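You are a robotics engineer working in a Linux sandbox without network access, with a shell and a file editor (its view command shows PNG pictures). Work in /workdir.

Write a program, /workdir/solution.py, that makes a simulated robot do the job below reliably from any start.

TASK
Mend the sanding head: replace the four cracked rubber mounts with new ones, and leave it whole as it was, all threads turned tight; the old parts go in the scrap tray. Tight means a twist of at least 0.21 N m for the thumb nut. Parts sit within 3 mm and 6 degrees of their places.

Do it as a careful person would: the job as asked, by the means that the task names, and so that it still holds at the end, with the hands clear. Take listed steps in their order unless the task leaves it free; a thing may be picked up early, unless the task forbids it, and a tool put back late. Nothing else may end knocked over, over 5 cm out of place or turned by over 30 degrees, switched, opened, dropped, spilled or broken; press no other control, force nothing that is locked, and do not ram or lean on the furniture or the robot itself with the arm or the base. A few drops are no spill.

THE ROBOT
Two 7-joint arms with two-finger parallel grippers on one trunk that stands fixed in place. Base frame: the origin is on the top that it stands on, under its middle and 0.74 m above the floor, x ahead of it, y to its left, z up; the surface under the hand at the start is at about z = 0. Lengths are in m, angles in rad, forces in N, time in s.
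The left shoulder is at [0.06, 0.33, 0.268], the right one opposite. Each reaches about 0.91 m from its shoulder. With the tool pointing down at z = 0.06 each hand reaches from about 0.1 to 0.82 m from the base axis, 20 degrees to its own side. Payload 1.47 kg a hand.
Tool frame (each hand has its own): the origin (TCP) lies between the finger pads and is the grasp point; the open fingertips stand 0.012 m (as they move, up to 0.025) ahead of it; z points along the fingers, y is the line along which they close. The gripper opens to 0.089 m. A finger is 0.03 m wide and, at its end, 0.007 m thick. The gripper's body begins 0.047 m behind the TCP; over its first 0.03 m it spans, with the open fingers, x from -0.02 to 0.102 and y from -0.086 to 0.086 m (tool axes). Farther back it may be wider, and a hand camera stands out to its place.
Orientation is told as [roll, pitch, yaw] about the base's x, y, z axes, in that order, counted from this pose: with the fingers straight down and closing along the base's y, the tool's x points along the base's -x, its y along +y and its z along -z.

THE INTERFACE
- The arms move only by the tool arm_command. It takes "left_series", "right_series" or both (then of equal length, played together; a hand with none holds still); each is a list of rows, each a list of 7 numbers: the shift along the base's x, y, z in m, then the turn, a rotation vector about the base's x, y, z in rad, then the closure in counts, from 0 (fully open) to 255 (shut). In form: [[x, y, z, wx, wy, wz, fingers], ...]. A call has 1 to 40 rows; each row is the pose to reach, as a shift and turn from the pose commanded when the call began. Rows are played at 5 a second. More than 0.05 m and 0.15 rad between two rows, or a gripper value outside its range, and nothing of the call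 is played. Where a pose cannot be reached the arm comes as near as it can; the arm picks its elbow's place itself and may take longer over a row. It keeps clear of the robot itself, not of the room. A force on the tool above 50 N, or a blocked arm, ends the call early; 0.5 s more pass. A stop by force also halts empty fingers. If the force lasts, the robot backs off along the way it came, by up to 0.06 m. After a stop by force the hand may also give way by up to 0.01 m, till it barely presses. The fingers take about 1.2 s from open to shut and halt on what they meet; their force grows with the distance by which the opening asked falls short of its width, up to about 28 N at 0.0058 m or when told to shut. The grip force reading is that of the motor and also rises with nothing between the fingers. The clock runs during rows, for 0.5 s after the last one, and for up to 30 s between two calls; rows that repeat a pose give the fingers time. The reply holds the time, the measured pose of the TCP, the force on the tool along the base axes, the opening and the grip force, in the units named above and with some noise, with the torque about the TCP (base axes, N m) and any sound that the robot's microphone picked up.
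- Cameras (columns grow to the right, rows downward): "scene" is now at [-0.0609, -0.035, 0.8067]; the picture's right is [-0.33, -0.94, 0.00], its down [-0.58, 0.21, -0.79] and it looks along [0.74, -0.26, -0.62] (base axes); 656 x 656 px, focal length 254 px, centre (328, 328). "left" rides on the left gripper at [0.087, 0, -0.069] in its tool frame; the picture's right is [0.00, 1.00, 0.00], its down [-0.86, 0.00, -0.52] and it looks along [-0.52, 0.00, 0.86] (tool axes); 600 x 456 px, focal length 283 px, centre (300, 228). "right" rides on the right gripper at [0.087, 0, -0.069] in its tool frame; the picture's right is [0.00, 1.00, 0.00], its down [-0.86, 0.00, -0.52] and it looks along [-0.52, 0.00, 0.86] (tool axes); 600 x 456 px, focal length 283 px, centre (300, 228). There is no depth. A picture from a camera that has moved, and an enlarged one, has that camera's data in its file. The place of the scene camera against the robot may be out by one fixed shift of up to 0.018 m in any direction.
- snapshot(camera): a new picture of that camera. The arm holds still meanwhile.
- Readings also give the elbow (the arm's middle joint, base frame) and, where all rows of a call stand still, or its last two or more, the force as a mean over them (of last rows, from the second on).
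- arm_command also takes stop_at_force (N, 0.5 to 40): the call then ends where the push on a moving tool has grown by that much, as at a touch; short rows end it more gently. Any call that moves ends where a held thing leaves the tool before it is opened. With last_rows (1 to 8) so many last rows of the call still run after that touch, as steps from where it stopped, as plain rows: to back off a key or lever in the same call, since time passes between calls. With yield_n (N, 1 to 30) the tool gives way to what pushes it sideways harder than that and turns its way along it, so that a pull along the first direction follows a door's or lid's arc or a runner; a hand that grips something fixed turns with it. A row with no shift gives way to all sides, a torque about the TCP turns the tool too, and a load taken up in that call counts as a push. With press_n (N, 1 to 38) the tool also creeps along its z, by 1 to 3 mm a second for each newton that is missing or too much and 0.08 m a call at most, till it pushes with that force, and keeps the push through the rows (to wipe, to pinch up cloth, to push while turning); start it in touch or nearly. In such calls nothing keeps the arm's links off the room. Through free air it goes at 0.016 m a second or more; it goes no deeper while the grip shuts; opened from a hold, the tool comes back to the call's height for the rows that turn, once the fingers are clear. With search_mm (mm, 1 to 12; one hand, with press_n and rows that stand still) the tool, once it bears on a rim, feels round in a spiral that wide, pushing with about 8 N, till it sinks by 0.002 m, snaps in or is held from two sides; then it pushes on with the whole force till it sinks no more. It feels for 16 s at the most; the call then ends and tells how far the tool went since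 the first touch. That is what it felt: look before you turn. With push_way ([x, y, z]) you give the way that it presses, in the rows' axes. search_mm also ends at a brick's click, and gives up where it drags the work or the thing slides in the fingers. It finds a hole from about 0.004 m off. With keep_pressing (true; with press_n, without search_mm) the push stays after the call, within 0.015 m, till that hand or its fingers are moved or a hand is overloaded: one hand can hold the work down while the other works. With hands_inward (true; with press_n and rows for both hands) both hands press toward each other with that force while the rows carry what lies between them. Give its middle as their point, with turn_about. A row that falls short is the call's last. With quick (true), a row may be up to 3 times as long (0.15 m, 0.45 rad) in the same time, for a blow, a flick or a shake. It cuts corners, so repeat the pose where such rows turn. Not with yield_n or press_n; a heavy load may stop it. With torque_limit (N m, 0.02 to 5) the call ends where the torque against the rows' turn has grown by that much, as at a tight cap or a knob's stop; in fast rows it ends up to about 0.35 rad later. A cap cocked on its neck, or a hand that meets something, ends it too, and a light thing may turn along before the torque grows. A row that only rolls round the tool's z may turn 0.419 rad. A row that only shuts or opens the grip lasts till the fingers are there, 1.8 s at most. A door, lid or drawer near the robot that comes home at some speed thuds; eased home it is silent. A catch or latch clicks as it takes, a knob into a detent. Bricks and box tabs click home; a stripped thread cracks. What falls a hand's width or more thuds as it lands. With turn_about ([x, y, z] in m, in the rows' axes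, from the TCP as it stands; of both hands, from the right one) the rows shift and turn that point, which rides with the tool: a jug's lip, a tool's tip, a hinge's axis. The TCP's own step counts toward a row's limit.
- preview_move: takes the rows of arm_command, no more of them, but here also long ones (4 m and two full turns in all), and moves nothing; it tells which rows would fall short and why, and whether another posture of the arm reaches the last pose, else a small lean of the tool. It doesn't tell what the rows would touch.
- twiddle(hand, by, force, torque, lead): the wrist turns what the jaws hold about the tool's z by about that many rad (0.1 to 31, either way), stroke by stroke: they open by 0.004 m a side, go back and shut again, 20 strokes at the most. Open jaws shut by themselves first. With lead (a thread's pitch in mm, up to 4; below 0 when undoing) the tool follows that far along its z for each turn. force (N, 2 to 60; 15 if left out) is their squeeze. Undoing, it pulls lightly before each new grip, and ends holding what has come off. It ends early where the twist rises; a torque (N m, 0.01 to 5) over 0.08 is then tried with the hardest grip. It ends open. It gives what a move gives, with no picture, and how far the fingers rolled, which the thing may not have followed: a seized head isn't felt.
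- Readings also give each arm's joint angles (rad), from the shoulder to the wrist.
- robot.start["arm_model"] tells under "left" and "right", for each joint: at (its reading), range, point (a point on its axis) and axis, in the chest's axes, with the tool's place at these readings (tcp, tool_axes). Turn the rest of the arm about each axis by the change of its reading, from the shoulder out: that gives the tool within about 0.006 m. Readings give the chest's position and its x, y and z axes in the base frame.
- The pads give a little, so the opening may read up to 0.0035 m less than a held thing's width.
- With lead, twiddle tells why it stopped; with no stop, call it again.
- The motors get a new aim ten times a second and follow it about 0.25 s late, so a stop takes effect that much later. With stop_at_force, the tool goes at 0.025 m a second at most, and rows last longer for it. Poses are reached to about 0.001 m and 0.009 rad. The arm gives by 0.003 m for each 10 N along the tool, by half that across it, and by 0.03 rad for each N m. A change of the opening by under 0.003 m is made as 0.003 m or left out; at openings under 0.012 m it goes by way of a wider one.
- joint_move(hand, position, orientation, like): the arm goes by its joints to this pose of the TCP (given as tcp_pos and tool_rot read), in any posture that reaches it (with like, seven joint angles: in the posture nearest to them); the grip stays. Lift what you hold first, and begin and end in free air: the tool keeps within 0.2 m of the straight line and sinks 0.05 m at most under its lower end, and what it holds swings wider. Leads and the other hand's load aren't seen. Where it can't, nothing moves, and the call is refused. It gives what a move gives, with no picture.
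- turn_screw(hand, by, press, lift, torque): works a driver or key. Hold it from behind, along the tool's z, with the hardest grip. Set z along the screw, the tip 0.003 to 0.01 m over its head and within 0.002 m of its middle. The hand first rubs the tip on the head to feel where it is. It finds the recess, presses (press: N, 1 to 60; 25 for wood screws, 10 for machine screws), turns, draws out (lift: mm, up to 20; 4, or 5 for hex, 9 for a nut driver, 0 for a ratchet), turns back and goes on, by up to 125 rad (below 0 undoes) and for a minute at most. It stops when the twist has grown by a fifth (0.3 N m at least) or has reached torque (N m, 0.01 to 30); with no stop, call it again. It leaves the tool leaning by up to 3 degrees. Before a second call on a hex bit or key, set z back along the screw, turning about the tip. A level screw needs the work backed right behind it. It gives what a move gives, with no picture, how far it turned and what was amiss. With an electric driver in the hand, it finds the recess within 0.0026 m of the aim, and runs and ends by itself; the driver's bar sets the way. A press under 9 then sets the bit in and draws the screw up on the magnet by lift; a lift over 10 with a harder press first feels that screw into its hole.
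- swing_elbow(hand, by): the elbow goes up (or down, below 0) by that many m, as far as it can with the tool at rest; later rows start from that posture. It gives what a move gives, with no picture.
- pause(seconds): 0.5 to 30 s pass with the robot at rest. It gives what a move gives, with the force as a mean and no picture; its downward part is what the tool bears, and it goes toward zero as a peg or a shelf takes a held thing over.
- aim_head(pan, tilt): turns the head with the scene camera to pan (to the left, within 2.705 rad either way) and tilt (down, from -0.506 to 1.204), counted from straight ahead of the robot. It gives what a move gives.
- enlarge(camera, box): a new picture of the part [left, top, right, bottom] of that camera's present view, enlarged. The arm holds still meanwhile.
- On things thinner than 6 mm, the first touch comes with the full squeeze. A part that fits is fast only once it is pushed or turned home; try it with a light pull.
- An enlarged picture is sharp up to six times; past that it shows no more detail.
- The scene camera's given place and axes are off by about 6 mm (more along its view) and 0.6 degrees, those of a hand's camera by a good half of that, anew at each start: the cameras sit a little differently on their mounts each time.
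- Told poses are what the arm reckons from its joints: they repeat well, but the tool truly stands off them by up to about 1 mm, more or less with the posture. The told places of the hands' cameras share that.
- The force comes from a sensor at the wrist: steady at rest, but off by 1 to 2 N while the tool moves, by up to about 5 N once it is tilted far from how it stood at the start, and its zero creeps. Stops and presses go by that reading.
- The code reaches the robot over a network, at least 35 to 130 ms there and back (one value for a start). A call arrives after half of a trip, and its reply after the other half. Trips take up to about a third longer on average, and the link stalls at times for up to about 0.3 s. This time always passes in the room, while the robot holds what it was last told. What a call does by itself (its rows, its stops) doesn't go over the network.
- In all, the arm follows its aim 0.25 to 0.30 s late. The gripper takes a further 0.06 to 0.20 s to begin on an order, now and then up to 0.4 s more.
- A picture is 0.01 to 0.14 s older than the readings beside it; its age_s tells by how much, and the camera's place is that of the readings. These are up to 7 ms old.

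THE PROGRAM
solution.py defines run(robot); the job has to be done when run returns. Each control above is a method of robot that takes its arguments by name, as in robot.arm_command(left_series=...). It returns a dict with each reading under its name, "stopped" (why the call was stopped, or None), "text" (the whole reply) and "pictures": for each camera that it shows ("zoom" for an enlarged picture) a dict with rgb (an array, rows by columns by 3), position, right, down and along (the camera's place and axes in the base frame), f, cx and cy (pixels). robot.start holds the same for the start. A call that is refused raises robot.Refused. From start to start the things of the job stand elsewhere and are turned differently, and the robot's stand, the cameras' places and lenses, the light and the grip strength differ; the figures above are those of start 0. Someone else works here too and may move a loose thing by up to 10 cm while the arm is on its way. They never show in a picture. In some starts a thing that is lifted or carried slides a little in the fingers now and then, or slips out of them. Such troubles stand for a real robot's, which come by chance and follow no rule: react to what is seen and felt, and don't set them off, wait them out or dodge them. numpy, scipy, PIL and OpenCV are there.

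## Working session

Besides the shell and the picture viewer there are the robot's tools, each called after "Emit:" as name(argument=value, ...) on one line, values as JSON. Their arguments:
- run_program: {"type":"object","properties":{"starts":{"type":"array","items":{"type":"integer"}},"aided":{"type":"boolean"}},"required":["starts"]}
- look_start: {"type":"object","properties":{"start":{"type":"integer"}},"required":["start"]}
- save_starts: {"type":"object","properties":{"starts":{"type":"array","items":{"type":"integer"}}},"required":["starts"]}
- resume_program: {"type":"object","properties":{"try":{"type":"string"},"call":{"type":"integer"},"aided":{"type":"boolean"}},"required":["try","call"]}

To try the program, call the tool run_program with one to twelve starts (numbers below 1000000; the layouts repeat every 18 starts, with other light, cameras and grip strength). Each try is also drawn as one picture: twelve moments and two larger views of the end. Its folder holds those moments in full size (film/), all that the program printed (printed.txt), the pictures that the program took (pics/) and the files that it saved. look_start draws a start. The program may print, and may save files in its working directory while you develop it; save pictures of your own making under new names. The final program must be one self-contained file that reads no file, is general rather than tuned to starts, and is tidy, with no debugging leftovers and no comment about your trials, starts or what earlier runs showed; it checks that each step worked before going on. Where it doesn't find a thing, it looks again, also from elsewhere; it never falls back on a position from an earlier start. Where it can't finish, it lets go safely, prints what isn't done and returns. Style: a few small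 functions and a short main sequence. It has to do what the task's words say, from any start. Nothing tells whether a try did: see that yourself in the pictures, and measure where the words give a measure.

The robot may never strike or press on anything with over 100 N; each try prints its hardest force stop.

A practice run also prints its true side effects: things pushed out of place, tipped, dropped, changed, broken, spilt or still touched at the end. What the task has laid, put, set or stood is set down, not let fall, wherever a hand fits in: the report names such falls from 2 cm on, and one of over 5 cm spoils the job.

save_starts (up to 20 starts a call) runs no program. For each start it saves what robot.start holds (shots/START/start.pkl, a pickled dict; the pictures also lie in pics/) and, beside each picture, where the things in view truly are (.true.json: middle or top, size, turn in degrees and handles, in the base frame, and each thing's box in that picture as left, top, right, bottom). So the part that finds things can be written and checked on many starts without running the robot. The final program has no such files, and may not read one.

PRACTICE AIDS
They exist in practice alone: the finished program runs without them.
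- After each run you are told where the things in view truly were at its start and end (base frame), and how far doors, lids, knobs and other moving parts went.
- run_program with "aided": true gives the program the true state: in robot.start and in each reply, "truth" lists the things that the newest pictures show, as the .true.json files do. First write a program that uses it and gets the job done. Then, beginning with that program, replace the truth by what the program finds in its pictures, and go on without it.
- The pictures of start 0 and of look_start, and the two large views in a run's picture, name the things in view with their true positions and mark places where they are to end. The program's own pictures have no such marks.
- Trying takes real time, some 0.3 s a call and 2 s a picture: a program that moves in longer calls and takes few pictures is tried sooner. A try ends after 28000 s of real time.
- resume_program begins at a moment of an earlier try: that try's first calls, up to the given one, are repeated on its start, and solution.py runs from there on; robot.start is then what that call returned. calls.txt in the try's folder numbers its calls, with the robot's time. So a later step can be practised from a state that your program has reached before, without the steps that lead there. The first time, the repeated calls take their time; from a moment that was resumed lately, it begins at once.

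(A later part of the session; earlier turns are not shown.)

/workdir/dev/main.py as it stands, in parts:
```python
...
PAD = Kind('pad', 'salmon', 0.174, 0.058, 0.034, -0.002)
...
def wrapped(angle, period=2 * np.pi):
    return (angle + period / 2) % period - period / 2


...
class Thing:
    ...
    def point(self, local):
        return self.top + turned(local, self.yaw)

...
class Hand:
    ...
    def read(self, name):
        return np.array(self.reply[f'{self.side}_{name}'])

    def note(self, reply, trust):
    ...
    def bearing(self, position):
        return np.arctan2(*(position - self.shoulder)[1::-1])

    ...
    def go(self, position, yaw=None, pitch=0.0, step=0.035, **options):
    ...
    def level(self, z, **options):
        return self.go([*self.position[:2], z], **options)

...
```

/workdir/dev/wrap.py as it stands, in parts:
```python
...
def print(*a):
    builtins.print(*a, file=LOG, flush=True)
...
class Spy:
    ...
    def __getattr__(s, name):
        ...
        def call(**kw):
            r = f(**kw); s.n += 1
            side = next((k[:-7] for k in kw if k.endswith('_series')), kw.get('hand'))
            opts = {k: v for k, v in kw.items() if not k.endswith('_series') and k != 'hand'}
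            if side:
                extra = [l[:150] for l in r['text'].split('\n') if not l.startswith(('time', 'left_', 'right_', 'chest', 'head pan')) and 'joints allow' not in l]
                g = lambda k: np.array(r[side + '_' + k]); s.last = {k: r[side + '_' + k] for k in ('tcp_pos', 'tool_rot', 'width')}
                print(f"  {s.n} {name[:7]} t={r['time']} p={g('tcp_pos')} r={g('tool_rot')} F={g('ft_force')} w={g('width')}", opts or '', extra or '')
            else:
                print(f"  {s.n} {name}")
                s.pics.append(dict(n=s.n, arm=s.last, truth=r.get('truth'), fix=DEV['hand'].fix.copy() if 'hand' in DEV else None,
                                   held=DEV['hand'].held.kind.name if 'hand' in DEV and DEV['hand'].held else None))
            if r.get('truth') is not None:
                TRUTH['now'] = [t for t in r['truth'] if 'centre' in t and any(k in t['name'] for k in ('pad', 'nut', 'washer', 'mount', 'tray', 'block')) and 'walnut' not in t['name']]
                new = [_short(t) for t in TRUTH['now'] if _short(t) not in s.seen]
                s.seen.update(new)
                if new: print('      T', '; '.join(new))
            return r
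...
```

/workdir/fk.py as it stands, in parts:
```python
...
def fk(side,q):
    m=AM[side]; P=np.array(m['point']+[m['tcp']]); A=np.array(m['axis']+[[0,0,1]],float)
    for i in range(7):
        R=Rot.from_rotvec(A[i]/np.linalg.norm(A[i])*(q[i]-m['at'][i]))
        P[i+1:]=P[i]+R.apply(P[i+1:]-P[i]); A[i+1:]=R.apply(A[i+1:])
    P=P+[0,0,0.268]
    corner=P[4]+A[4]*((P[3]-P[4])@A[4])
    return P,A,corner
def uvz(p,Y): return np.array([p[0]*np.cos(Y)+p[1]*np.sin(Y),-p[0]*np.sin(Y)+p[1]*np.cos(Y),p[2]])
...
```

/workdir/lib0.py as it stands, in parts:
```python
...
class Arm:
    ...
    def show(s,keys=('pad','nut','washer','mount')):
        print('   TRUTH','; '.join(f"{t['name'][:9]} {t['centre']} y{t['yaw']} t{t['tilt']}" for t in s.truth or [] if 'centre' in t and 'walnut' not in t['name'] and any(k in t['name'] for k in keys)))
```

View /workdir/runs/010_start4/map.png

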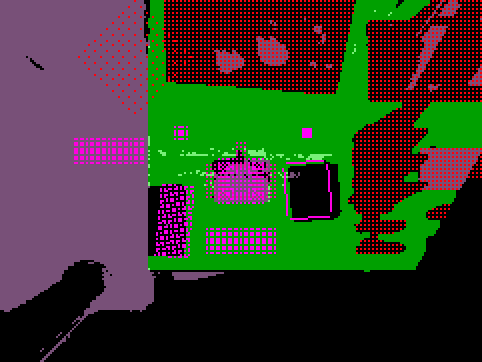

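Emit:
run_program(starts=[4,6], aided=true)

```text
start 4: the program ran to its end; ended at 845 s after 309 calls; force stops 0; side effects: none; picture: runs/011_start4/film.png
truly, at the start (base frame, m): new rubber mount middle [0.307, -0.389, 0.028], turned -47.0 degrees; new rubber mount middle [0.339, -0.359, 0.028], turned -47.0 degrees; new rubber mount middle [0.372, -0.328, 0.028], turned -47.0 degrees; pad plate middle [0.506, -0.414, 0.109], turned -45.0 degrees; sanding pad middle [0.506, -0.414, 0.124], turned -45.0 degrees; scrap tray top [0.61, -0.56, 0.004], turned -40.0 degrees; leaflet middle [0.757, -0.207, 0.133], turned -49.0 degrees; spares block middle [0.309, -0.359, 0.008], turned -47.0 degrees; scrap tray middle [0.61, -0.56, 0.015], turned -40.0 degrees
truly, at the end (base frame, m): pad plate middle [0.506, -0.414, 0.109], turned -45.0 degrees; sanding pad middle [0.506, -0.414, 0.124], turned -45.0 degrees; cracked rubber mount middle [0.607, -0.597, 0.022], turned -150.0 degrees; cracked rubber mount middle [0.575, -0.569, 0.022], turned 45.0 degrees; scrap tray top [0.61, -0.56, 0.004], turned -40.0 degrees; scrap tray middle [0.61, -0.56, 0.015], turned -40.0 degrees; spares block middle [0.308, -0.36, 0.008], turned -47.0 degrees; leaflet middle [0.757, -0.207, 0.133], turned -49.0 degrees; walnut panel middle [0.732, -0.647, 0.047], turned -45.0 degrees; walnut panel middle [0.767, -0.612, 0.047], turned -45.0 degrees; walnut panel middle [0.696, -0.682, 0.047], turned -45.0 degrees; walnut panel middle [0.803, -0.576, 0.047], turned -45.0 degrees; panel rack middle [0.75, -0.629, 0.012], turned -45.0 degrees; cross bar middle [0.659, -0.734, 0.015], turned -45.0 degrees; cross bar middle [0.622, -0.771, 0.015],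 turned -45.0 degrees
real time 630

start 6: the program ran to its end; ended at 502 s after 217 calls; force stops 0; side effects: pressed on leaflet ledge with the arm or base; picture: runs/011_start6/film.png
truly, at the start (base frame, m): new rubber mount middle [0.495, 0.246, 0.028], turned 46.0 degrees; new rubber mount middle [0.463, 0.277, 0.028], turned 46.0 degrees; new rubber mount middle [0.43, 0.308, 0.028], turned 46.0 degrees; new rubber mount middle [0.398, 0.339, 0.028], turned 46.0 degrees; pad plate middle [0.484, 0.435, 0.109], turned 45.0 degrees; sanding pad middle [0.484, 0.435, 0.124], turned 45.0 degrees; cracked rubber mount middle [0.453, 0.378, 0.092], turned 45.0 degrees; scrap tray top [0.634, 0.426, 0.004], turned -22.0 degrees; spares block middle [0.433, 0.278, 0.008], turned 46.0 degrees; leaflet middle [0.327, 0.689, 0.133], turned 59.0 degrees
truly, at the end (base frame, m): new rubber mount middle [0.515, 0.492, 0.092], turned -44.0 degrees; new rubber mount middle [0.428, 0.404, 0.092], turned -44.0 degrees; new rubber mount middle [0.541, 0.466, 0.092], turned -44.0 degrees; new rubber mount middle [0.419, 0.321, 0.024], turned 51.0 degrees; pad plate middle [0.538, 0.616, 0.005], turned -45.0 degrees; thick washer middle [0.305, 0.382, 0.003], turned -45.0 degrees; thumb nut middle [0.57, 0.286, 0.006], turned 46.0 degrees; sanding pad middle [0.659, 0.714, 0.053], turned 46.0 degrees; cracked rubber mount middle [0.641, 0.391, 0.022], turned 75.0 degrees; cracked rubber mount middle [0.664, 0.447, 0.022], turned 74.0 degrees; cracked rubber mount middle [0.603, 0.405, 0.022], turned 75.0 degrees; cracked rubber mount middle [0.627, 0.461, 0.022], turned 75.0 degrees; scrap tray top [0.634, 0.426, 0.004], turned -22.0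 degrees; scrap tray middle [0.634, 0.426, 0.015], turned -22.0 degrees; spares block middle [0.433, 0.277, 0.008], turned 47.0 degrees; walnut panel middle [0.753, 0.626, 0.047], turned 45.0 degrees
~^^^^^^^^^^^^^^^^^^^^
  File "solution.py", line 576, in dev_search
    if t['tilt'] > 20 and not (t['tilt'] > 160 and thing.kind in (NUT, WASHER, PLATE)): raise Unfinished
                                                                                        ^^^^^^^^^^^^^^^^
<run_path>.Unfinished

real time 358
```

```bash
cd /workdir; grep -v '^      T' runs/011_start4/log.txt | grep -E "^[a-zA-Z]|twiddle|\['|press" | cut -c1-260 | grep -v "stop_at_force': 3" | sed 's/the force on the tool changed by as much as was asked.*/TOUCH/'
```

```text
head [ 0.4983 -0.3975  0.141 ] [ 0.5106 -0.4181  0.141 ] -0.785398163397448 0.8920867
calib 0.5967261904761905 [ 0.5052 -0.4149  0.141 ] -45.06294674753228 [-0.0003  0.0046  0.0003  0.0072  0.0019  0.0017]
tray [ 0.6074 -0.5485  0.03  ] 50.0 0.71784264
block [ 0.3171 -0.3693  0.016 ] 40.0 0.5576616
offset [-0.0008 -0.0009]
park plate (np.float64(0.02996000064909459), np.float64(0.02600000000000001)) [ 0.    -0.15  -0.131] 180.0
park nut (np.float64(0.03523115730398635), np.float64(0.029835843660135627)) [-0.15   0.12  -0.129] 180.0
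park washer (np.float64(0.03065730446485858), np.float64(0.028999999999999956)) [ 0.165  0.12  -0.135] 90.0
park pad (np.float64(0.028079228740982284), np.float64(0.030840924411233057)) [-0.33   0.075 -0.107] 180.0
  23 arm_com t=40.0 p=[ 0.5048 -0.4149  0.1506] r=[-0.002  0.001  2.356] F=[ 0.3 -0.1 -1.1] w=0.058  ['heard: pop']
set down pad dz 0.00030000000000000165
  36 twiddle t=132.8 p=[ 0.5052 -0.4139  0.1498] r=[ 0.005  0.009 -0.607] F=[ 0.1 -0.1 -0.4] w=0.042 {'by': -25, 'lead': -1.25} ['fingers rolled: -15.9', 'strokes: 7']
  37 twiddle t=207.7 p=[ 0.5064 -0.4143  0.1531] r=[-0.011  0.012 -0.602] F=[ 0.2  0.1 -0.6] w=0.042 {'by': -25, 'lead': -1.25} ['fingers rolled: -15.708', 'strokes: 6']
  38 twiddle t=291.1 p=[ 0.5062 -0.414   0.1558] r=[ 0.012 -0.002  1.82 ] F=[ 0.4  0.2 -0.2] w=0.0424 {'by': -25, 'lead': -1.25} ['fingers rolled: -11.868', 'strokes: 8']
  39 twiddle t=300.9 p=[ 0.5059 -0.4136  0.1609] r=[-0.01   0.009 -0.623] F=[ 0.  -0.1 -1.2] w=0.0272 {'by': -25, 'lead': -1.25} ['fingers rolled: -3.84', 'strokes: 2', 'stopped: it has come off its thread and is still held']
set down nut dz 0.002
set down washer dz 0.0004000000000000028
set down plate dz 0.0005999999999999981
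LOC old mount score 0.72 share 1.02 err [-0.3 -1.1] vs expected [ 0. -0.]
MOVED tray [ 0.6074 -0.5485  0.03  ] scrap tra [0.61, -0.56, 0.015] y-40.0 t0
set down old mount dz -0.0008000000000000021
LOC old mount score 0.71 share 1.02 err [ 0.  -1.3] vs expected [-0.1 -0. ]
set down old mount dz -0.00010000000000000286
LOC old mount score 0.71 share 1.02 err [-0.6 -1.6] vs expected [ 0.1 -0.1]
set down old mount dz 0.0
LOC old mount score 0.68 share 1.02 err [-0.3 -0.5] vs expected [-0.   0.3]
set down old mount dz -0.0006999999999999992
MOVED block [ 0.3171 -0.3693  0.016 ] spares bl [0.309, -0.359, 0.008] y-47.0 t0
LOC new mount score 0.60 share 1.02 err [-0.8 -1.4] vs expected [-0.8 -1.4]
insert new mount short 0.004900000000000002
  167 arm_com t=504.9 p=[ 0.5613 -0.4449  0.1087] r=[-0.002  0.     0.783] F=[1.1 1.  0.3] w=0.0153 {'press_n': 8, 'search_mm': 4} ['the right tool went since the first touch: [-0.0008, 0.001, -0.005]', 'stopped in row 2 (right hand): it sank and bears again, 
searched -0.0002999999999999947
LOC new mount score 0.62 share 1.02 err [-0.5 -1. ] vs expected [-0.5 -1. ]
insert new mount short 0.0005000000000000004
LOC new mount score 0.66 share 1.02 err [-0.8 -1.2] vs expected [-0.8 -1.2]
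insert new mount short 0.004299999999999998
  206 arm_com t=563.1 p=[ 0.5355 -0.4708  0.1091] r=[-0.017 -0.015  0.784] F=[0.9 1.7 0.2] w=0.0153 {'press_n': 8, 'search_mm': 4} ['the right tool went since the first touch: [-0.0012, 0.0004, 0.0002]', 'stopped in row 2 (right hand): it sank and bears again,
searched 0.00010000000000000286
LOC new mount score 0.62 share 1.02 err [ 0.2 -0.5] vs expected [ 0.2 -0.5]
insert new mount short 0.0058
  226 arm_com t=590.9 p=[ 0.4486 -0.3827  0.1092] r=[ 0.    -0.002  0.785] F=[ 0.5  0.4 -0.3] w=0.0153 {'press_n': 8, 'search_mm': 4} ['the right tool went since the first touch: [-0.001, 0.0012, -0.0054]', 'stopped in row 2 (right hand): it sank and bears aga
searched 0.00020000000000000573
LOC plate score 0.63 share 0.31 err [ 2.5 -3.5] vs expected [ 2.4 -3.6]
insert plate short 0.01200000000000001
  244 arm_com t=633.0 p=[ 0.5056 -0.4144  0.1265] r=[-0.002 -0.007  2.37 ] F=[1.4 0.7 4.6] w=0.058 {'press_n': 8, 'search_mm': 4} ['the right tool went since the first touch: [-0.0002, 0.0007, -0.0003]']
searched 0.0
LOC washer score 0.02 share 0.02 err [-8.3  0.8] vs expected [-7.   1.8]
insert washer short 0.00020000000000003348
LOC nut score 0.77 share 1.02 err [-0.7 -1.6] vs expected [-0.9 -0.7]
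insert nut short 0.007199999999999984
  283 twiddle t=745.0 p=[ 0.5052 -0.4139  0.1502] r=[-0.005  0.003  0.436] F=[ 0.2 -0.3 -0.6] w=0.0412 {'by': 25, 'lead': 1.25, 'torque': 0.3} ['fingers rolled: 17.628', 'strokes: 7']
nut 0.003699999999999981
  284 twiddle t=807.0 p=[ 0.5062 -0.414   0.1461] r=[0.009 0.007 0.25 ] F=[ 0.3 -0.1 -0.4] w=0.0412 {'by': 25, 'lead': 1.25, 'torque': 0.3} ['fingers rolled: 15.882', 'strokes: 6']
nut -0.00040000000000001146
LOC pad score 0.91 share 0.76 err [-0.4 -0.8] vs expected [-0.6 -0.5]
insert pad short 0.00520000000000001
  304 arm_com t=839.0 p=[ 0.5064 -0.4142  0.1374] r=[0.   0.   2.36] F=[-12.3   4.   24.7] w=0.058 {'press_n': 25} ['heard: snap']
pressed -0.0015999999999999903
```

View /workdir/runs/011_start4/film.png

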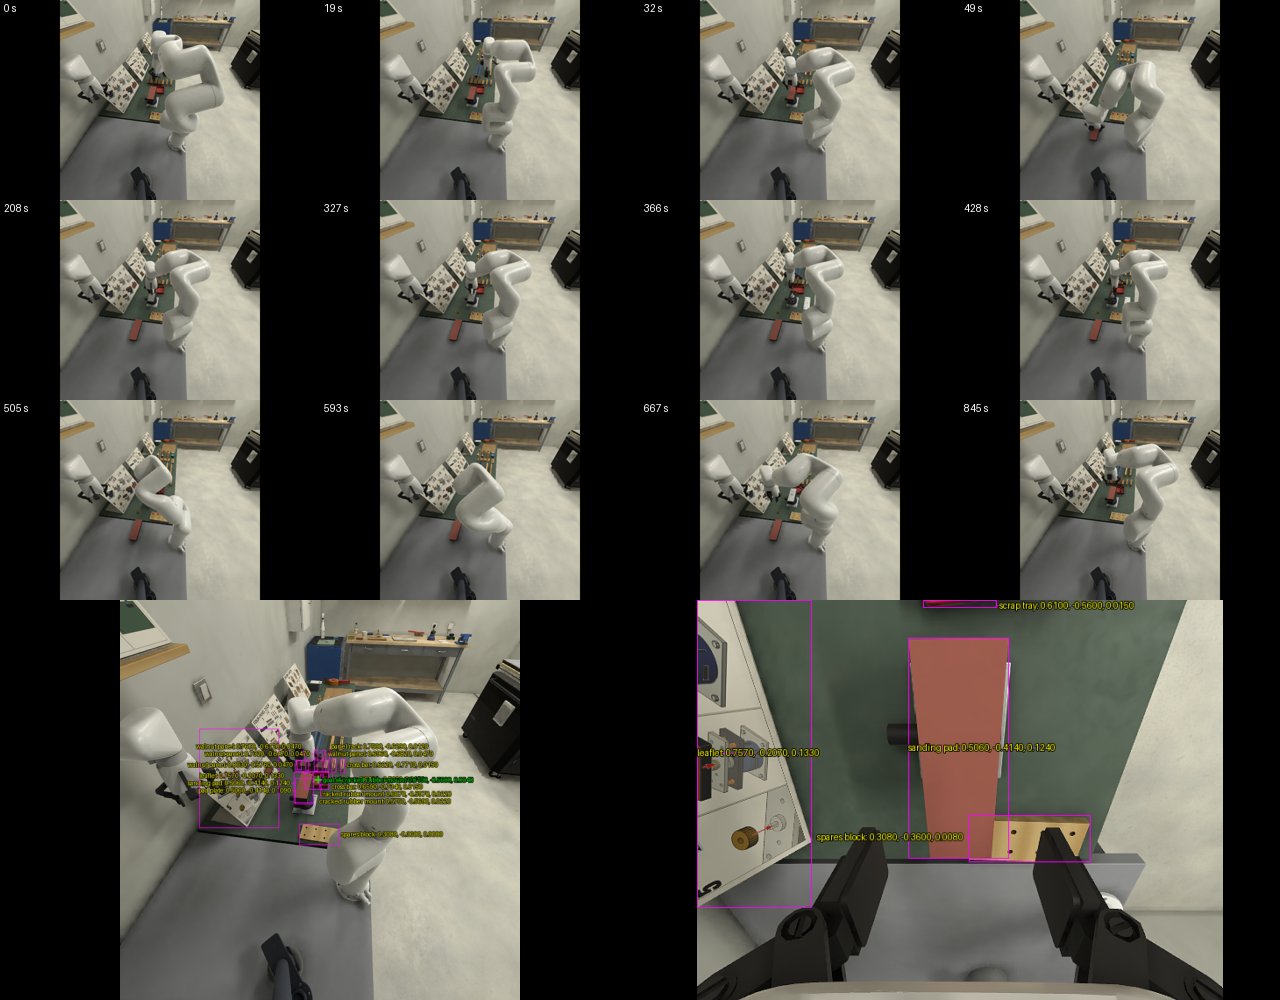

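```bash
cd /workdir; sed -i 's/x/x/' /dev/null 2>/dev/null; cat > show.sh <<'E'
#!/bin/bash
# show.sh run from to
awk -v a=$2 -v b=$3 '{ if ($1 ~ /^[0-9]+$/) n=$1+0; if (n>=a && n<=b) print }' runs/$1/log.txt | sed 's/the force on the tool changed by as much as was asked[^]]*/TOUCH/; s/arm_com //; s/stop_at_force/saf/; s/  */ /g; s/stopped in row [0-9]* ([a-z]* hand): //' | cut -c1-${4:-200}
E
chmod +x show.sh; ./show.sh 011_start4 150 170 230; echo; ./show.sh 011_start4 202 207; echo; ./show.sh 011_start4 223 227;  echo; ./show.sh 011_start4 240 246; echo ; ./show.sh 011_start4 86 92
```

```text
 150 t=482.2 p=[ 0.3309 -0.38 0.2183] r=[ 0. -0.002 2.491] F=[ 0. -0.2 -1.1] w=0.0295 
 151 t=483.1 p=[ 0.3173 -0.3692 0.2196] r=[0. 0.004 2.351] F=[ 0.1 -0.3 -1.1] w=0.0295 
 152 snapshot
MOVED block [ 0.3171 -0.3693 0.016 ] spares bl [0.309, -0.359, 0.008] y-47.0 t0
 153 t=484.8 p=[ 0.218 -0.3634 0.1899] r=[-0.003 0.005 2.353] F=[ 0.3 -0.4 -0.5] w=0.0295 
 154 enlarge
LOC new mount score 0.60 share 1.02 err [-0.8 -1.4] vs expected [-0.8 -1.4]
 155 t=486.3 p=[ 0.2735 -0.4214 0.1904] r=[ 0. -0.005 2.353] F=[ 0. -0.1 -1. ] w=0.0295 
 156 t=487.2 p=[ 0.2731 -0.4213 0.1902] r=[ 0. -0.002 2.353] F=[ 0.1 0. -1. ] w=0.0295 
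 157 t=488.9 p=[ 0.2728 -0.4213 0.0723] r=[ 0.002 -0.003 2.353] F=[ 0. 0. -0.9] w=0.0295 
 158 t=491.6 p=[ 0.2729 -0.4214 0.0445] r=[ 0. -0.002 2.353] F=[ 0.1 -0.3 -0.5] w=0.0295 {'saf': 6} 
 159 t=493.1 p=[ 0.2732 -0.4213 0.0446] r=[ 0. -0.002 2.353] F=[ 1.2 0.6 -0.5] w=0.0153 
 T new rubbe [0.273, -0.421, 0.028] y-47.0 t1; new rubbe [0.306, -0.39, 0.028] y-47.0 t0; spares bl [0.309, -0.36, 0.008] y-47.0 t0
 160 t=494.4 p=[ 0.2728 -0.4214 0.057 ] r=[ 0. -0.002 2.353] F=[ 0. -0.1 -1. ] w=0.0153 
 T new rubbe [0.273, -0.421, 0.04] y-47.0 t1
 161 t=495.9 p=[ 0.2727 -0.421 0.1904] r=[ 0. -0.002 2.353] F=[ 0. -0.3 -1.3] w=0.0153 
 T new rubbe [0.273, -0.421, 0.174] y-47.0 t1
 162 enlarge
 163 t=499.1 p=[ 0.562 -0.4468 0.1901] r=[ 0. -0.002 0.782] F=[-0.2 0.3 -1.2] w=0.0153 
 T new rubbe [0.562, -0.447, 0.173] y-137.0 t0
 164 t=500.4 p=[ 0.5615 -0.4462 0.1211] r=[-0.002 0. 0.783] F=[ 0.3 -0.2 -1. ] w=0.0153 
 T new rubbe [0.561, -0.446, 0.104] y-137.0 t1
 165 enlarge
 166 t=502.2 p=[ 0.5621 -0.4458 0.1139] r=[0. 0. 0.783] F=[ 0.2 0.2 -0.3] w=0.0153 {'saf': 4} ["TOUCH]
 T new rubbe [0.562, -0.446, 0.097] y-137.0 t0
insert new mount short 0.004900000000000002
 167 t=504.9 p=[ 0.5613 -0.4449 0.1087] r=[-0.002 0. 0.783] F=[1.1 1. 0.3] w=0.0153 {'press_n': 8, 'search_mm': 4} ['the right tool went since the first touch: [-0.0008, 0.001, -0.005]', 'it sank and bears again, or is held from t
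 T new rubbe [0.561, -0.445, 0.092] y-137.0 t0
searched -0.0002999999999999947
 168 t=506.2 p=[ 0.5613 -0.4449 0.1086] r=[0. 0. 0.783] F=[ 0.2 0. -0.6] w=0.0295 
 T new rubbe [0.562, -0.445, 0.092] y-137.0 t0
 169 t=507.3 p=[ 0.561 -0.4453 0.1386] r=[-0.002 -0.002 0.783] F=[ 0.2 -0.2 -1. ] w=0.0295 
 170 t=508.4 p=[ 0.5613 -0.4446 0.1897] r=[-0.002 0. 0.783] F=[ 0.1 -0.1 -0.5] w=0.0295 

 202 t=552.4 p=[ 0.5367 -0.4719 0.1905] r=[0. 0.002 0.785] F=[ 0. 0.3 -1.1] w=0.0153 
 T new rubbe [0.537, -0.472, 0.174] y-137.0 t0
 203 t=553.6 p=[ 0.5361 -0.4712 0.1205] r=[-0.002 0.004 0.778] F=[ 0. 0.1 -1.2] w=0.0153 
 T new rubbe [0.536, -0.471, 0.104] y-137.0 t0
 204 enlarge
 205 t=555.4 p=[ 0.5367 -0.4712 0.1133] r=[0. 0.002 0.778] F=[ 0. 0.4 -1.3] w=0.0153 {'saf': 4} ["TOUCH]
 T new rubbe [0.537, -0.471, 0.097] y-137.0 t0
insert new mount short 0.004299999999999998
 206 t=563.1 p=[ 0.5355 -0.4708 0.1091] r=[-0.017 -0.015 0.784] F=[0.9 1.7 0.2] w=0.0153 {'press_n': 8, 'search_mm': 4} ['the right tool went since the first touch: [-0.0012, 0.0004, 0.0002]', 'it san
 T new rubbe [0.536, -0.471, 0.092] y-137.0 t1
searched 0.00010000000000000286
 207 t=564.4 p=[ 0.5356 -0.4708 0.109 ] r=[-0.017 -0.015 0.784] F=[ 0.3 0.3 -0.6] w=0.0295 
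 T new rubbe [0.536, -0.471, 0.092] y-138.0 t0

 223 t=586.1 p=[ 0.4484 -0.3836 0.1214] r=[ 0.003 -0.002 0.785] F=[ 0. -0.5 -1.1] w=0.0153 
 T new rubbe [0.448, -0.383, 0.104] y-137.0 t0
 224 enlarge
 T new rubbe [0.448, -0.383, 0.105] y-137.0 t0
 225 t=587.8 p=[ 0.4496 -0.384 0.1148] r=[ 0.003 -0.002 0.785] F=[-0.3 0. -0.2] w=0.0153 {'saf': 4} ["TOUCH]
 T new rubbe [0.449, -0.384, 0.098] y-137.0 t0
insert new mount short 0.0058
 226 t=590.9 p=[ 0.4486 -0.3827 0.1092] r=[ 0. -0.002 0.785] F=[ 0.5 0.4 -0.3] w=0.0153 {'press_n': 8, 'search_mm': 4} ['the right tool went since the first touch: [-0.001, 0.0012, -0.0054]', 'it sank
 T new rubbe [0.448, -0.383, 0.092] y-137.0 t0
searched 0.00020000000000000573
 227 t=592.2 p=[ 0.4486 -0.3828 0.1092] r=[ 0. -0.002 0.785] F=[ 0.3 -0.3 -0.8] w=0.0295 
 T new rubbe [0.449, -0.383, 0.092] y-138.0 t0

 240 t=611.4 p=[ 0.5047 -0.4158 0.1892] r=[-0.005 -0.002 2.353] F=[ 0.3 -0.5 -2.9] w=0.058 
 T pad plate [0.505, -0.415, 0.171] y-45.0 t0
 241 t=612.2 p=[ 0.5055 -0.4155 0.1605] r=[-0.004 0. 2.354] F=[ 0.3 -0.1 -2.9] w=0.058 
 T pad plate [0.505, -0.415, 0.142] y-45.0 t0
 242 enlarge
 243 t=614.9 p=[ 0.5056 -0.4151 0.1385] r=[-0.004 0. 2.353] F=[ 1.3 1.4 -3.4] w=0.058 {'saf': 4} ["TOUCH]
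 T pad plate [0.505, -0.415, 0.121] y-45.0 t0
insert plate short 0.01200000000000001
 244 t=633.0 p=[ 0.5056 -0.4144 0.1265] r=[-0.002 -0.007 2.37 ] F=[1.4 0.7 4.6] w=0.058 {'press_n': 8, 'search_mm': 4} ['the right tool went since the first touch: [-0.0002, 0.0007, -0.0003]']
 T new rubbe [0.562, -0.445, 0.092] y-139.0 t0; new rubbe [0.474, -0.357, 0.092] y-136.0 t2; new rubbe [0.537, -0.47, 0.092] y-139.0 t0; new rubbe [0.448, -0.383, 0.092] y-138.0 t1; pad plate [0.505, 
searched 0.0
 245 t=635.5 p=[ 0.5065 -0.4142 0.1267] r=[-0.002 -0.01 2.37 ] F=[ 0.1 -0.1 -0.8] w=0.0715 
 T new rubbe [0.474, -0.357, 0.092] y-136.0 t0; new rubbe [0.448, -0.383, 0.092] y-138.0 t0
 246 t=636.5 p=[ 0.5047 -0.4138 0.1531] r=[0.005 0.002 2.372] F=[ 0.1 0.2 -1.3] w=0.0715 

 86 t=374.0 p=[ 0.5618 -0.4461 0.1211] r=[-0.002 -0.002 0.784] F=[-0.1 -0.1 -1. ] w=0.0153 
 T cracked r [0.562, -0.445, 0.105] y-45.0 t1
 87 t=375.1 p=[ 0.5618 -0.4463 0.1896] r=[0.002 0.003 0.784] F=[ 0.4 -0.6 -0.4] w=0.0153 
 T cracked r [0.562, -0.445, 0.173] y-45.0 t1
 88 enlarge
 T cracked r [0.563, -0.445, 0.174] y-45.0 t1
 89 snapshot
MOVED tray [ 0.6074 -0.5485 0.03 ] scrap tra [0.61, -0.56, 0.015] y-40.0 t0
 90 t=378.5 p=[ 0.6141 -0.524 0.1897] r=[0.002 0. 2.354] F=[-0.2 0.1 -0.9] w=0.0153 
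 T cracked r [0.613, -0.523, 0.173] y45.0 t1
 91 t=380.8 p=[ 0.6139 -0.524 0.0551] r=[0.002 0.002 2.353] F=[ 0.2 -0.4 -0.9] w=0.0153 
 T cracked r [0.613, -0.523, 0.039] y45.0 t1
 92 t=383.0 p=[ 0.6141 -0.5239 0.0382] r=[0.002 0.002 2.353] F=[ 0.4 -0.1 -0.3] w=0.0153 {'saf': 3} ["TOUCH]
 T cracked r [0.613, -0.523, 0.022] y45.0 t0
set down old mount dz -0.0008000000000000021
```

```bash
cd /workdir; grep -v '^      T' runs/011_start6/log.txt | grep -E "^[a-zA-Z]|twiddle|\['|press" | cut -c1-220 | grep -v "stop_at_force': 3" | sed 's/the force on the tool changed by as much as was asked.*/TOUCH/' | head -60; ./show.sh 011_start6 1 28
```

```text
head [0.4786 0.4305 0.141 ] [0.4868 0.4387 0.141 ] 0.7853981633974484 0.8639999
calib 0.5892857142857143 [0.4848 0.4346 0.141 ] 44.97392269396196 [ 0.0048  0.0021  0.0003 -0.0008  0.0006 -0.0046]
tray [0.6263 0.4189 0.03  ] 65.0 0.6948954
block [0.4335 0.2807 0.016 ] 140.0 0.567722
offset [ 0.0008 -0.0004]
park plate (np.float64(0.026488434151269724), np.float64(0.028999999999999942)) [ 0.165  0.09  -0.131] 90.0
park nut (np.float64(0.034341185069927546), np.float64(0.03219534464199181)) [-0.045 -0.165 -0.129] 180.0
park washer (np.float64(0.0224609342818039), np.float64(0.01999999999999995)) [-0.165  0.09  -0.135] 90.0
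park pad (np.float64(0.006966264430859969), np.float64(0.037999999999999895)) [ 0.585  0.15  -0.107] 180.0
  23 arm_com t=37.3 p=[0.4845 0.4342 0.1509] r=[-0.003  0.    -2.36 ] F=[ 0.5 -0.1 -0.2] w=0.058  ['heard: pop']
  26 arm_com t=41.3 p=[0.6489 0.7133 0.1888] r=[ 0.002  0.    -2.356] F=[ 0.5 -0.1 -0.4] w=0.058  ['left hand out of reach, approached as far as the arm can: row 10 (row 10: the arm is stretched; short by 0.013 m and 0.0
  27 arm_com t=42.1 p=[0.6488 0.713  0.1883] r=[ 0.002  0.    -2.356] F=[ 0.3 -0.3 -0.2] w=0.058  ['left hand out of reach, approached as far as the arm can: row 1 (row 1: the arm is stretched; short by 0.034 m and 0.0 r
set down pad dz 0.079
  37 twiddle t=133.3 p=[0.4843 0.4348 0.1493] r=[ 0.005 -0.002 -0.249] F=[-0.1 -0.3  0.2] w=0.042 {'by': -25, 'lead': -1.25} ['fingers rolled: -14.678', 'strokes: 7']
  38 twiddle t=208.3 p=[0.4839 0.4353 0.1516] r=[-0.002  0.007 -0.249] F=[ 0.2 -0.4  0.3] w=0.042 {'by': -25, 'lead': -1.25} ['fingers rolled: -15.708', 'strokes: 6']
  39 twiddle t=253.7 p=[0.4833 0.4356 0.1584] r=[-0.01   0.005 -0.249] F=[ 0.3 -0.5 -0.3] w=0.028 {'by': -25, 'lead': -1.25} ['fingers rolled: -9.425', 'strokes: 4', 'stopped: it has come off its thread and is still held
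set down nut dz -0.0003999999999999993
set down washer dz -9.999999999999766e-05
set down plate dz -0.00020000000000000052
LOC old mount score 0.64 share 1.02 err [1.2 0.6] vs expected [0.2 0.4]
MOVED tray [0.6263 0.4189 0.03  ] scrap tra [0.634, 0.426, 0.015] y-22.0 t0
set down old mount dz -0.00010000000000000286
LOC old mount score 0.64 share 1.02 err [ 0.2 -0. ] vs expected [-0.   0.4]
set down old mount dz 0.00010000000000000286
LOC old mount score 0.65 share 1.02 err [0.4 0.2] vs expected [-0.   0.5]
set down old mount dz -0.0006999999999999992
  129 arm_com t=380.1 p=[0.3967 0.3214 0.1897] r=[ 0.007  0.005 -2.356] F=[ 0.2 -0.6  0.3] w=0.0295  ['the left forearm leant on something, up to 16 N']
LOC old mount score 0.61 share 1.02 err [1.  0.7] vs expected [0.3 0.6]
  131 arm_com t=383.3 p=[0.4538 0.3789 0.1903] r=[ 0.004 -0.003  2.351] F=[-0.1 -0.7  0.3] w=0.0295  ['the left forearm leant on something, up to 19 N']
set down old mount dz -0.00030000000000000165
LOC new mount score 0.60 share 1.02 err [1.5 0.4] vs expected [1.5 0.4]
insert new mount short 0.00010000000000000286
LOC new mount score 0.56 share 1.02 err [0.6 0.6] vs expected [0.6 0.6]
insert new mount short -0.00010000000000000286
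LOC new mount score 0.60 share 1.02 err [1.4 0.5] vs expected [1.4 0.5]
insert new mount short 0.0
  205 arm_com t=478.7 p=[0.3815 0.2752 0.1925] r=[ 0.002  0.002 -2.358] F=[-0.1 -0.2  0.8] w=0.0295  ['the left forearm leant on something, up to 135 N', 'hardest press of base, trunk or arm so far: 134 N', 'stops so far
LOC new mount score 0.50 share 0.56 err [0.9 1. ] vs expected [0.9 1. ]
  207 arm_com t=479.8 p=[0.3996 0.338  0.1895] r=[ 0.003 -0.002 -2.361] F=[ 0.  -0.5  0.8] w=0.0295  ['the left forearm leant on something, up to 32 N', 'hardest press of base, trunk or arm so far: 134 N', 'stops so far:
  208 arm_com t=480.6 p=[0.3996 0.3377 0.1896] r=[ 0.002  0.001 -2.362] F=[ 0.  -0.5  0.9] w=0.0295  ['the left forearm leant on something, up to 40 N', 'hardest press of base, trunk or arm so far: 134 N', 'stops so far:
  209 arm_com t=482.2 p=[0.4064 0.3324 0.1813] r=[ 0.005  0.002 -2.36 ] F=[ 0.  -0.6  0.9] w=0.0295  ['the left forearm leant on something, up to 54 N', 'hardest press of base, trunk or arm so far: 134 N', 'stops so far:
  210 arm_com t=486.8 p=[0.4063 0.3326 0.1219] r=[ 0.005  0.002 -2.36 ] F=[ 0.  -0.8  0.7] w=0.0295 {'stop_at_force': 6} ['hardest press of base, trunk or arm so far: 134 N', 'stops so far: 2']
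  211 arm_com t=491.6 p=[0.4065 0.3326 0.0648] r=[ 0.005  0.002 -2.36 ] F=[-0.3 -0.6  1.6] w=0.0295 {'stop_at_force': 6} ['hardest press of base, trunk or arm so far: 134 N', 'stops so far: 2', "stopped in row 20 (left h
touch at pick 0.019799999999999998
  212 arm_com t=493.0 p=[0.408  0.3328 0.0685] r=[ 0.005  0.003 -2.36 ] F=[-1.7 -0.1  9.1] w=0.0067  ['hardest press of base, trunk or arm so far: 134 N', 'stops so far: 2']
  213 arm_com t=494.2 p=[0.4067 0.3323 0.0766] r=[-0.005 -0.002 -2.36 ] F=[ 0.2 -0.4  0.7] w=0.0067  ['hardest press of base, trunk or arm so far: 134 N', 'stops so far: 2']
LOST new mount
  214 arm_com t=496.2 p=[0.4068 0.3323 0.0765] r=[-0.005 -0.002 -2.36 ] F=[ 0.1 -0.5  0.8] w=0.0887  ['hardest press of base, trunk or arm so far: 134 N', 'stops so far: 2']
  215 arm_com t=498.4 p=[0.4069 0.3315 0.1897] r=[-0.005 -0.002 -2.36 ] F=[ 0.  -0.6  0.7] w=0.0887  ['hardest press of base, trunk or arm so far: 134 N', 'stops so far: 2']
  216 arm_com t=502.2 p=[0.5552 0.364  0.2807] r=[0.    0.    2.357] F=[ 0.2 -0.6  0.9] w=0.0887  ['hardest press of base, trunk or arm so far: 134 N', 'stops so far: 2']
FOUND new rubbe [0.419, 0.321, 0.024] y51.0 t90
Traceback (most recent call last):
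During handling of the above exception, another exception occurred:
Traceback (most recent call last):
head [0.4786 0.4305 0.141 ] [0.4868 0.4387 0.141 ] 0.7853981633974484 0.8639999
 6 t=12.8 p=[0.4867 0.4386 0.2114] r=[-0.005 -0.002 -0.787] F=[ 0.2 -0.2 0.4] w=0.0887 
 7 snapshot
 T cracked r [0.428, 0.404, 0.092] y45.0 t0; cracked r [0.515, 0.492, 0.092] y45.0 t0
 8 t=15.8 p=[0.4871 0.4381 0.2008] r=[ 0.003 0.005 -2.356] F=[ 0.4 -0.2 0.2] w=0.0887 
 9 snapshot
 10 t=18.9 p=[0.4868 0.4383 0.201 ] r=[0.003 0.002 2.36 ] F=[ 0.4 -0.1 0.3] w=0.0887 
 11 snapshot
 T cracked r [0.541, 0.466, 0.092] y45.0 t0
 12 t=20.7 p=[0.6566 0.4401 0.2807] r=[0.003 0. 2.363] F=[ 0.4 -0.1 0.1] w=0.0887 
 13 snapshot
 14 t=23.3 p=[0.4439 0.2543 0.2811] r=[-0.002 0. 2.355] F=[ 0.5 -0.1 0.4] w=0.0887 
 15 snapshot
 16 t=26.4 p=[0.3591 0.2828 0.2613] r=[ 0.004 0.002 -2.351] F=[0.6 0. 0.2] w=0.0887 
 17 snapshot
calib 0.5892857142857143 [0.4848 0.4346 0.141 ] 44.97392269396196 [ 0.0048 0.0021 0.0003 -0.0008 0.0006 -0.0046]
tray [0.6263 0.4189 0.03 ] 65.0 0.6948954
block [0.4335 0.2807 0.016 ] 140.0 0.567722
offset [ 0.0008 -0.0004]
park plate (np.float64(0.026488434151269724), np.float64(0.028999999999999942)) [ 0.165 0.09 -0.131] 90.0
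park nut (np.float64(0.034341185069927546), np.float64(0.03219534464199181)) [-0.045 -0.165 -0.129] 180.0
park washer (np.float64(0.0224609342818039), np.float64(0.01999999999999995)) [-0.165 0.09 -0.135] 90.0
park pad (np.float64(0.006966264430859969), np.float64(0.037999999999999895)) [ 0.585 0.15 -0.107] 180.0
 18 t=29.2 p=[0.4846 0.4351 0.19 ] r=[ 0. -0.002 -2.36 ] F=[0.4 0. 0.3] w=0.0887 
 19 t=30.4 p=[0.4848 0.4349 0.19 ] r=[ 0. 0. -2.361] F=[ 0.4 -0.1 0.2] w=0.072 
 20 t=31.2 p=[0.4845 0.4343 0.1733] r=[-0.002 -0.002 -2.361] F=[ 0.3 -0.1 0.4] w=0.072 
 21 t=34.2 p=[0.4846 0.4343 0.139 ] r=[ 0. -0.002 -2.361] F=[ 0.4 -0.2 0.3] w=0.072 {'saf': 6} 
 22 t=35.9 p=[0.4842 0.4352 0.1397] r=[-0.003 -0.002 -2.36 ] F=[-3. 1.2 3.7] w=0.058 
 23 t=37.3 p=[0.4845 0.4342 0.1509] r=[-0.003 0. -2.36 ] F=[ 0.5 -0.1 -0.2] w=0.058 ['heard: pop']
 T sanding p [0.485, 0.434, 0.136] y45.0 t0
 24 t=38.3 p=[0.4843 0.4346 0.1901] r=[-0.003 -0.002 -2.358] F=[ 0.4 -0.3 -0.4] w=0.058 
 T sanding p [0.485, 0.435, 0.175] y45.0 t0
 25 enlarge
 26 t=41.3 p=[0.6489 0.7133 0.1888] r=[ 0.002 0. -2.356] F=[ 0.5 -0.1 -0.4] w=0.058 ['left hand out of reach, approached as far as the arm can: row 10 (row 10: the arm is stretched; short by 0.013 m a
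 T sanding p [0.649, 0.713, 0.173] y45.0 t0
 27 t=42.1 p=[0.6488 0.713 0.1883] r=[ 0.002 0. -2.356] F=[ 0.3 -0.3 -0.2] w=0.058 ['left hand out of reach, approached as far as the arm can: row 1 (row 1: the arm is stretched; short by 0.034 m and 
 28 t=46.7 p=[0.6488 0.7136 0.129 ] r=[ 0.002 -0.001 -2.356] F=[ 0.4 -0.1 -0.4] w=0.058 {'saf': 3} 
 T sanding p [0.649, 0.714, 0.114] y45.0 t0
```

```bash
cd /workdir; sed -n '129p;205p' runs/011_start6/calls.txt | cut -c1-300; ls runs/011_start6/film; python3 -c "
import pickle,numpy as np
np.set_printoptions(precision=3,suppress=True)
m=pickle.load(open('shots/6/start.pkl','rb'))['arm_model']['left']
for k in m: print(k,np.array(m[k]).tolist())
"; ./show.sh 011_start6 126 131;./show.sh 011_start6 202 206 330; python3 fk.py
```

```text
129 380.1 s arm_command
205 478.7 s arm_command
00_0s.png
01_16s.png
02_36s.png
03_47s.png
04_58s.png
05_208s.png
06_283s.png
07_315s.png
08_350s.png
09_389s.png
10_458s.png
11_502s.png
at [-1.07809, -0.97337, 0.38275, 2.19719, 0.32882, 1.86768, 2.38552]
range [[-3.05433, 3.05433], [-2.02458, 2.05949], [-3.05433, 3.05433], [-0.05236, 3.15905], [-3.05433, 3.05433], [-1.65806, 3.10669], [-3.05433, 3.05433]]
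point [[0.06, 0.33, 0.0], [0.06, 0.33, 0.0], [-0.0546, 0.1166, 0.1648], [-0.0244, 0.1314, 0.2051], [0.2155, 0.3234, 0.3751], [0.2155, 0.3234, 0.3751], [0.2708, 0.3754, 0.2781]]
axis [[0.0, 0.0, -1.0], [-0.8811, 0.473, 0.0], [0.3911, 0.7285, -0.5624], [-0.718, 0.6238, 0.3087], [-0.6958, -0.6564, -0.2916], [-0.6862, 0.7274, -0.0002], [0.0006, 0.0008, 1.0]]
slides [False, False, False, False, False, False, False]
tcp [0.2707, 0.3753, 0.1283]
tool_axes [[-1.0, -0.0002, 0.0006], [-0.0002, 1.0, -0.0008], [-0.0006, -0.0008, -1.0]]
 126 t=375.5 p=[0.604 0.4053 0.0382] r=[-0.005 0.002 2.883] F=[-0.1 -0.6 0.3] w=0.0295 
 127 t=376.5 p=[0.6036 0.4052 0.0686] r=[-0.002 -0.002 2.883] F=[ 0.3 -0.4 0. ] w=0.0295 
 128 t=377.9 p=[0.6038 0.4055 0.1901] r=[ 0.002 -0.002 2.883] F=[ 0.5 -0.7 0. ] w=0.0295 
 129 t=380.1 p=[0.3967 0.3214 0.1897] r=[ 0.007 0.005 -2.356] F=[ 0.2 -0.6 0.3] w=0.0295 ['the left forearm leant on something, up to 16 N']
 130 enlarge
LOC old mount score 0.61 share 1.02 err [1. 0.7] vs expected [0.3 0.6]
 131 t=383.3 p=[0.4538 0.3789 0.1903] r=[ 0.004 -0.003 2.351] F=[-0.1 -0.7 0.3] w=0.0295 ['the left forearm leant on something, up to 19 N']
 202 t=472.1 p=[0.5415 0.4655 0.1904] r=[-0.002 0.004 2.351] F=[ 0.4 -0.5 1. ] w=0.0295 
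 203 t=475.1 p=[0.4331 0.2812 0.2193] r=[-0.002 -0.004 -2.355] F=[0. 0. 0.5] w=0.0295 
 204 snapshot
 205 t=478.7 p=[0.3815 0.2752 0.1925] r=[ 0.002 0.002 -2.358] F=[-0.1 -0.2 0.8] w=0.0295 ['the left forearm leant on something, up to 135 N', 'hardest press of base, trunk or arm so far: 134 N', 'stops so far: 1', 'the arm was blocked (forearm on something outside); the commanded pose is now the measured one']
 206 enlarge
LOC new mount score 0.50 share 0.56 err [0.9 1. ] vs expected [0.9 1. ]
hit elbow [0.179 0.117 0.54 ] corner [0.18  0.096 0.614] wrist [0.522 0.093 0.61 ] tcp [0.599 0.093 0.363] j4axis [0.012 0.963 0.268]
hit elbow [0.097 0.156 0.504] corner [0.073 0.141 0.576] wrist [0.395 0.069 0.668] tcp [0.469 0.054 0.422] j4axis [0.143 0.958 0.248]
hit elbow [0.104 0.134 0.504] corner [0.086 0.113 0.577] wrist [0.417 0.058 0.642] tcp [0.492 0.048 0.395] j4axis [0.097 0.949 0.299]
hit elbow [0.146 0.153 0.533] corner [0.137 0.135 0.608] wrist [0.463 0.031 0.625] tcp [0.533 0.011 0.378] j4axis [0.279 0.923 0.266]
hit elbow [0.124 0.172 0.523] corner [0.118 0.153 0.598] wrist [0.441 0.041 0.598] tcp [0.522 0.018 0.353] j4axis [0.317 0.913 0.256]
hit elbow [0.162 0.11  0.531] corner [0.165 0.095 0.607] wrist [0.497 0.179 0.612] tcp [0.571 0.2   0.365] j4axis [-0.244  0.951  0.189]
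start elbow [0.22  0.054 0.526] corner [0.231 0.039 0.602] wrist [0.482 0.271 0.613] tcp [0.54  0.323 0.367] j4axis [-0.665  0.709  0.233]
start elbow [0.089 0.142 0.495] corner [0.063 0.124 0.565] wrist [0.384 0.074 0.672] tcp [0.459 0.062 0.426] j4axis [0.064 0.963 0.262]
start elbow [0.076 0.11  0.474] corner [0.055 0.086 0.544] wrist [0.383 0.078 0.642] tcp [0.457 0.075 0.395] j4axis [-0.069  0.95   0.306]
ok elbow [0.292 0.149 0.562] corner [0.3   0.136 0.638] wrist [ 0.584 -0.045  0.577] tcp [ 0.649 -0.086  0.33 ] j4axis [0.549 0.832 0.088]
ok elbow [0.313 0.153 0.561] corner [0.334 0.131 0.632] wrist [ 0.548 -0.1    0.496] tcp [ 0.6   -0.154  0.249] j4axis [ 0.731  0.682 -0.005]
ok elbow [0.287 0.153 0.563] corner [0.32  0.128 0.628] wrist [ 0.581 -0.001  0.447] tcp [ 0.649 -0.035  0.2  ] j4axis [0.491 0.866 0.091]
ok elbow [0.271 0.119 0.557] corner [0.3   0.087 0.621] wrist [ 0.578 -0.01   0.447] tcp [ 0.65  -0.035  0.2  ] j4axis [0.443 0.868 0.225]
ok elbow [0.27  0.172 0.565] corner [0.292 0.155 0.637] wrist [0.577 0.011 0.513] tcp [ 0.65  -0.034  0.27 ] j4axis [0.471 0.879 0.065]
ok elbow [0.31  0.167 0.563] corner [0.35  0.143 0.625] wrist [0.588 0.01  0.417] tcp [ 0.65  -0.035  0.171] j4axis [0.495 0.869 0.013]
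```

View /workdir/runs/011_start6/film.png

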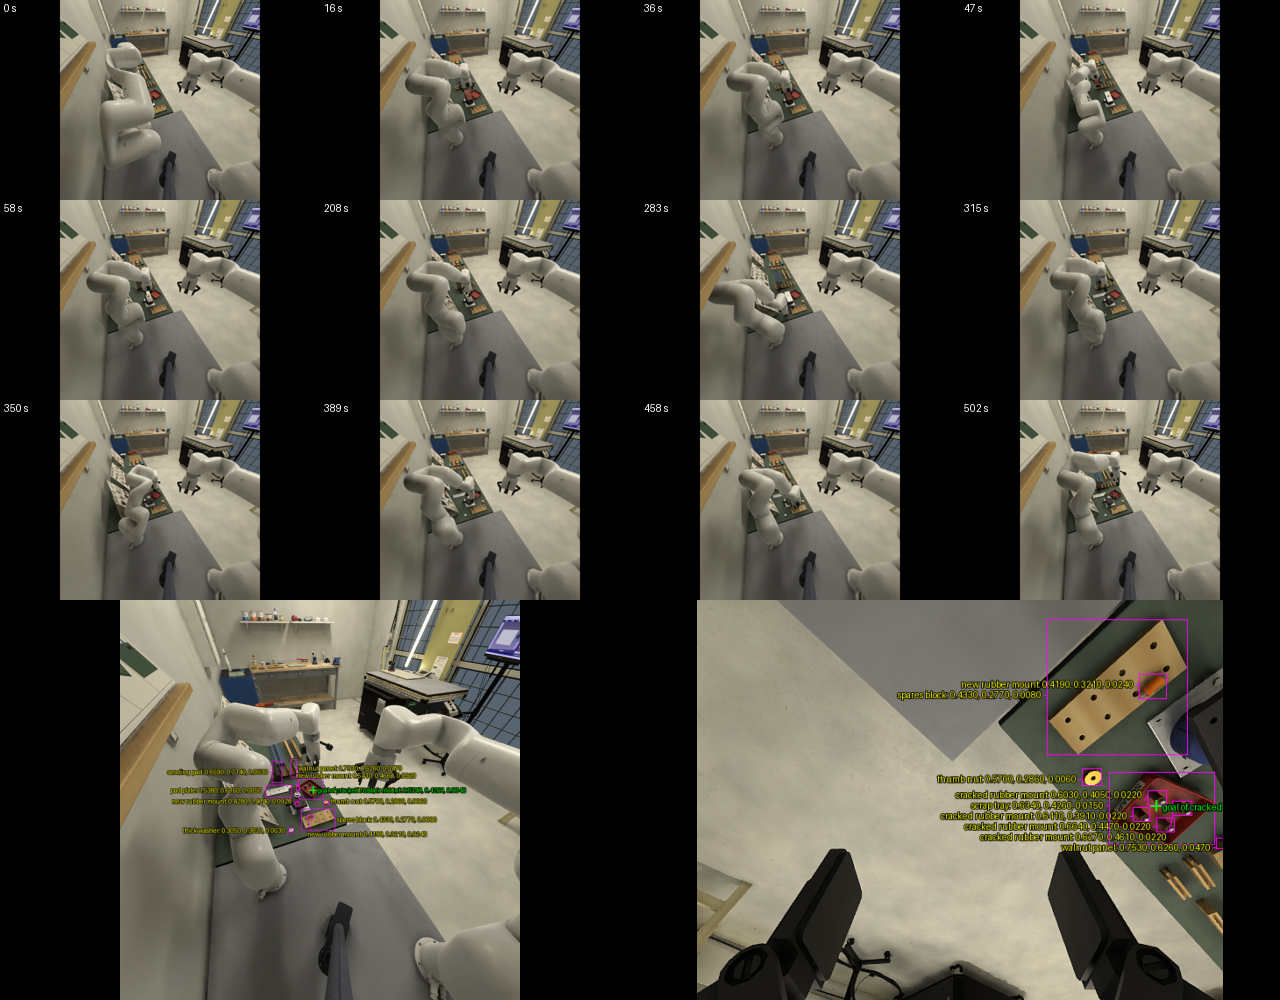

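```bash
cd /workdir; python3 - <<'E'
s=open('dev/wrap.py').read()
s=s.replace("""w={g('width')}", opts""","""w={g('width')} q={g('joint angles').round(2)}", opts""")
open('dev/wrap.py','w').write(s)
E
cat > dev/x1.py <<'E'
def _run(robot):
    hand = Hand(robot, 'left'); Y = np.pi / 4
    head = Thing(PAD, [0.484, 0.435, 0], Y)
    hand.level(0.305); hand.go(head.point([0, 0, 0.305])); hand.go(head.point([0, 0, 0.22]), Y + np.pi)
    def swivel(q2):
        q = hand.read('joint angles'); b = hand.bearing(hand.position)
        like = [-np.pi / 2 - b, q2, np.pi / 2, q[3], 0.4, q[5], q[6]]
        hand.note(robot.joint_move(hand='left', position=hand.position.tolist(), orientation=[0, 0, float(wrapped(hand.angles[2]))], like=[float(x) for x in like]), 1)
    swivel(-0.6)
    for k in range(2):
        for p, t in (((-0.15, -0.1, 0.19), 1), ((-0.24, -0.05, 0.19), 1), ((-0.24, -0.05, 0.19), 0.5), ((0, 0, 0.19), 0.5), ((0.18, -0.1, 0.19), 1), ((0.18, -0.1, 0.19), 1.5), ((0, -0.15, 0.19), 0.5), ((0, -0.15, 0.06), 0.5), ((0, -0.15, 0.19), 0.5), ((0, 0, 0.19), 1)):
            hand.go(head.point(p), Y + t * np.pi)
    hand.note(robot.swing_elbow(hand='left', by=-0.05), 1)
    hand.note(robot.twiddle(hand='left', by=3), 1)
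E
cat dev/main.py dev/wrap.py dev/x1.py > solution.py
cat > post.py <<'E'
import re,sys,numpy as np
from fk import fk,uvz
for l in open(f'runs/{sys.argv[1]}/log.txt'):
    m=re.search(r'q=\[([^\]]*)\]',l)
    if not m: continue
    q=np.array(m.group(1).split(),float); P,A,c=fk('left',q); Y=np.pi/4
    print(l.split()[0],l.split()[1],'tcp',uvz(P[7],Y).round(2),'q',q,'elbow',uvz(P[3],Y).round(2),'corner',uvz(c,Y).round(2),l[m.end():].strip()[:90])
E
```

```text
(no output)
```

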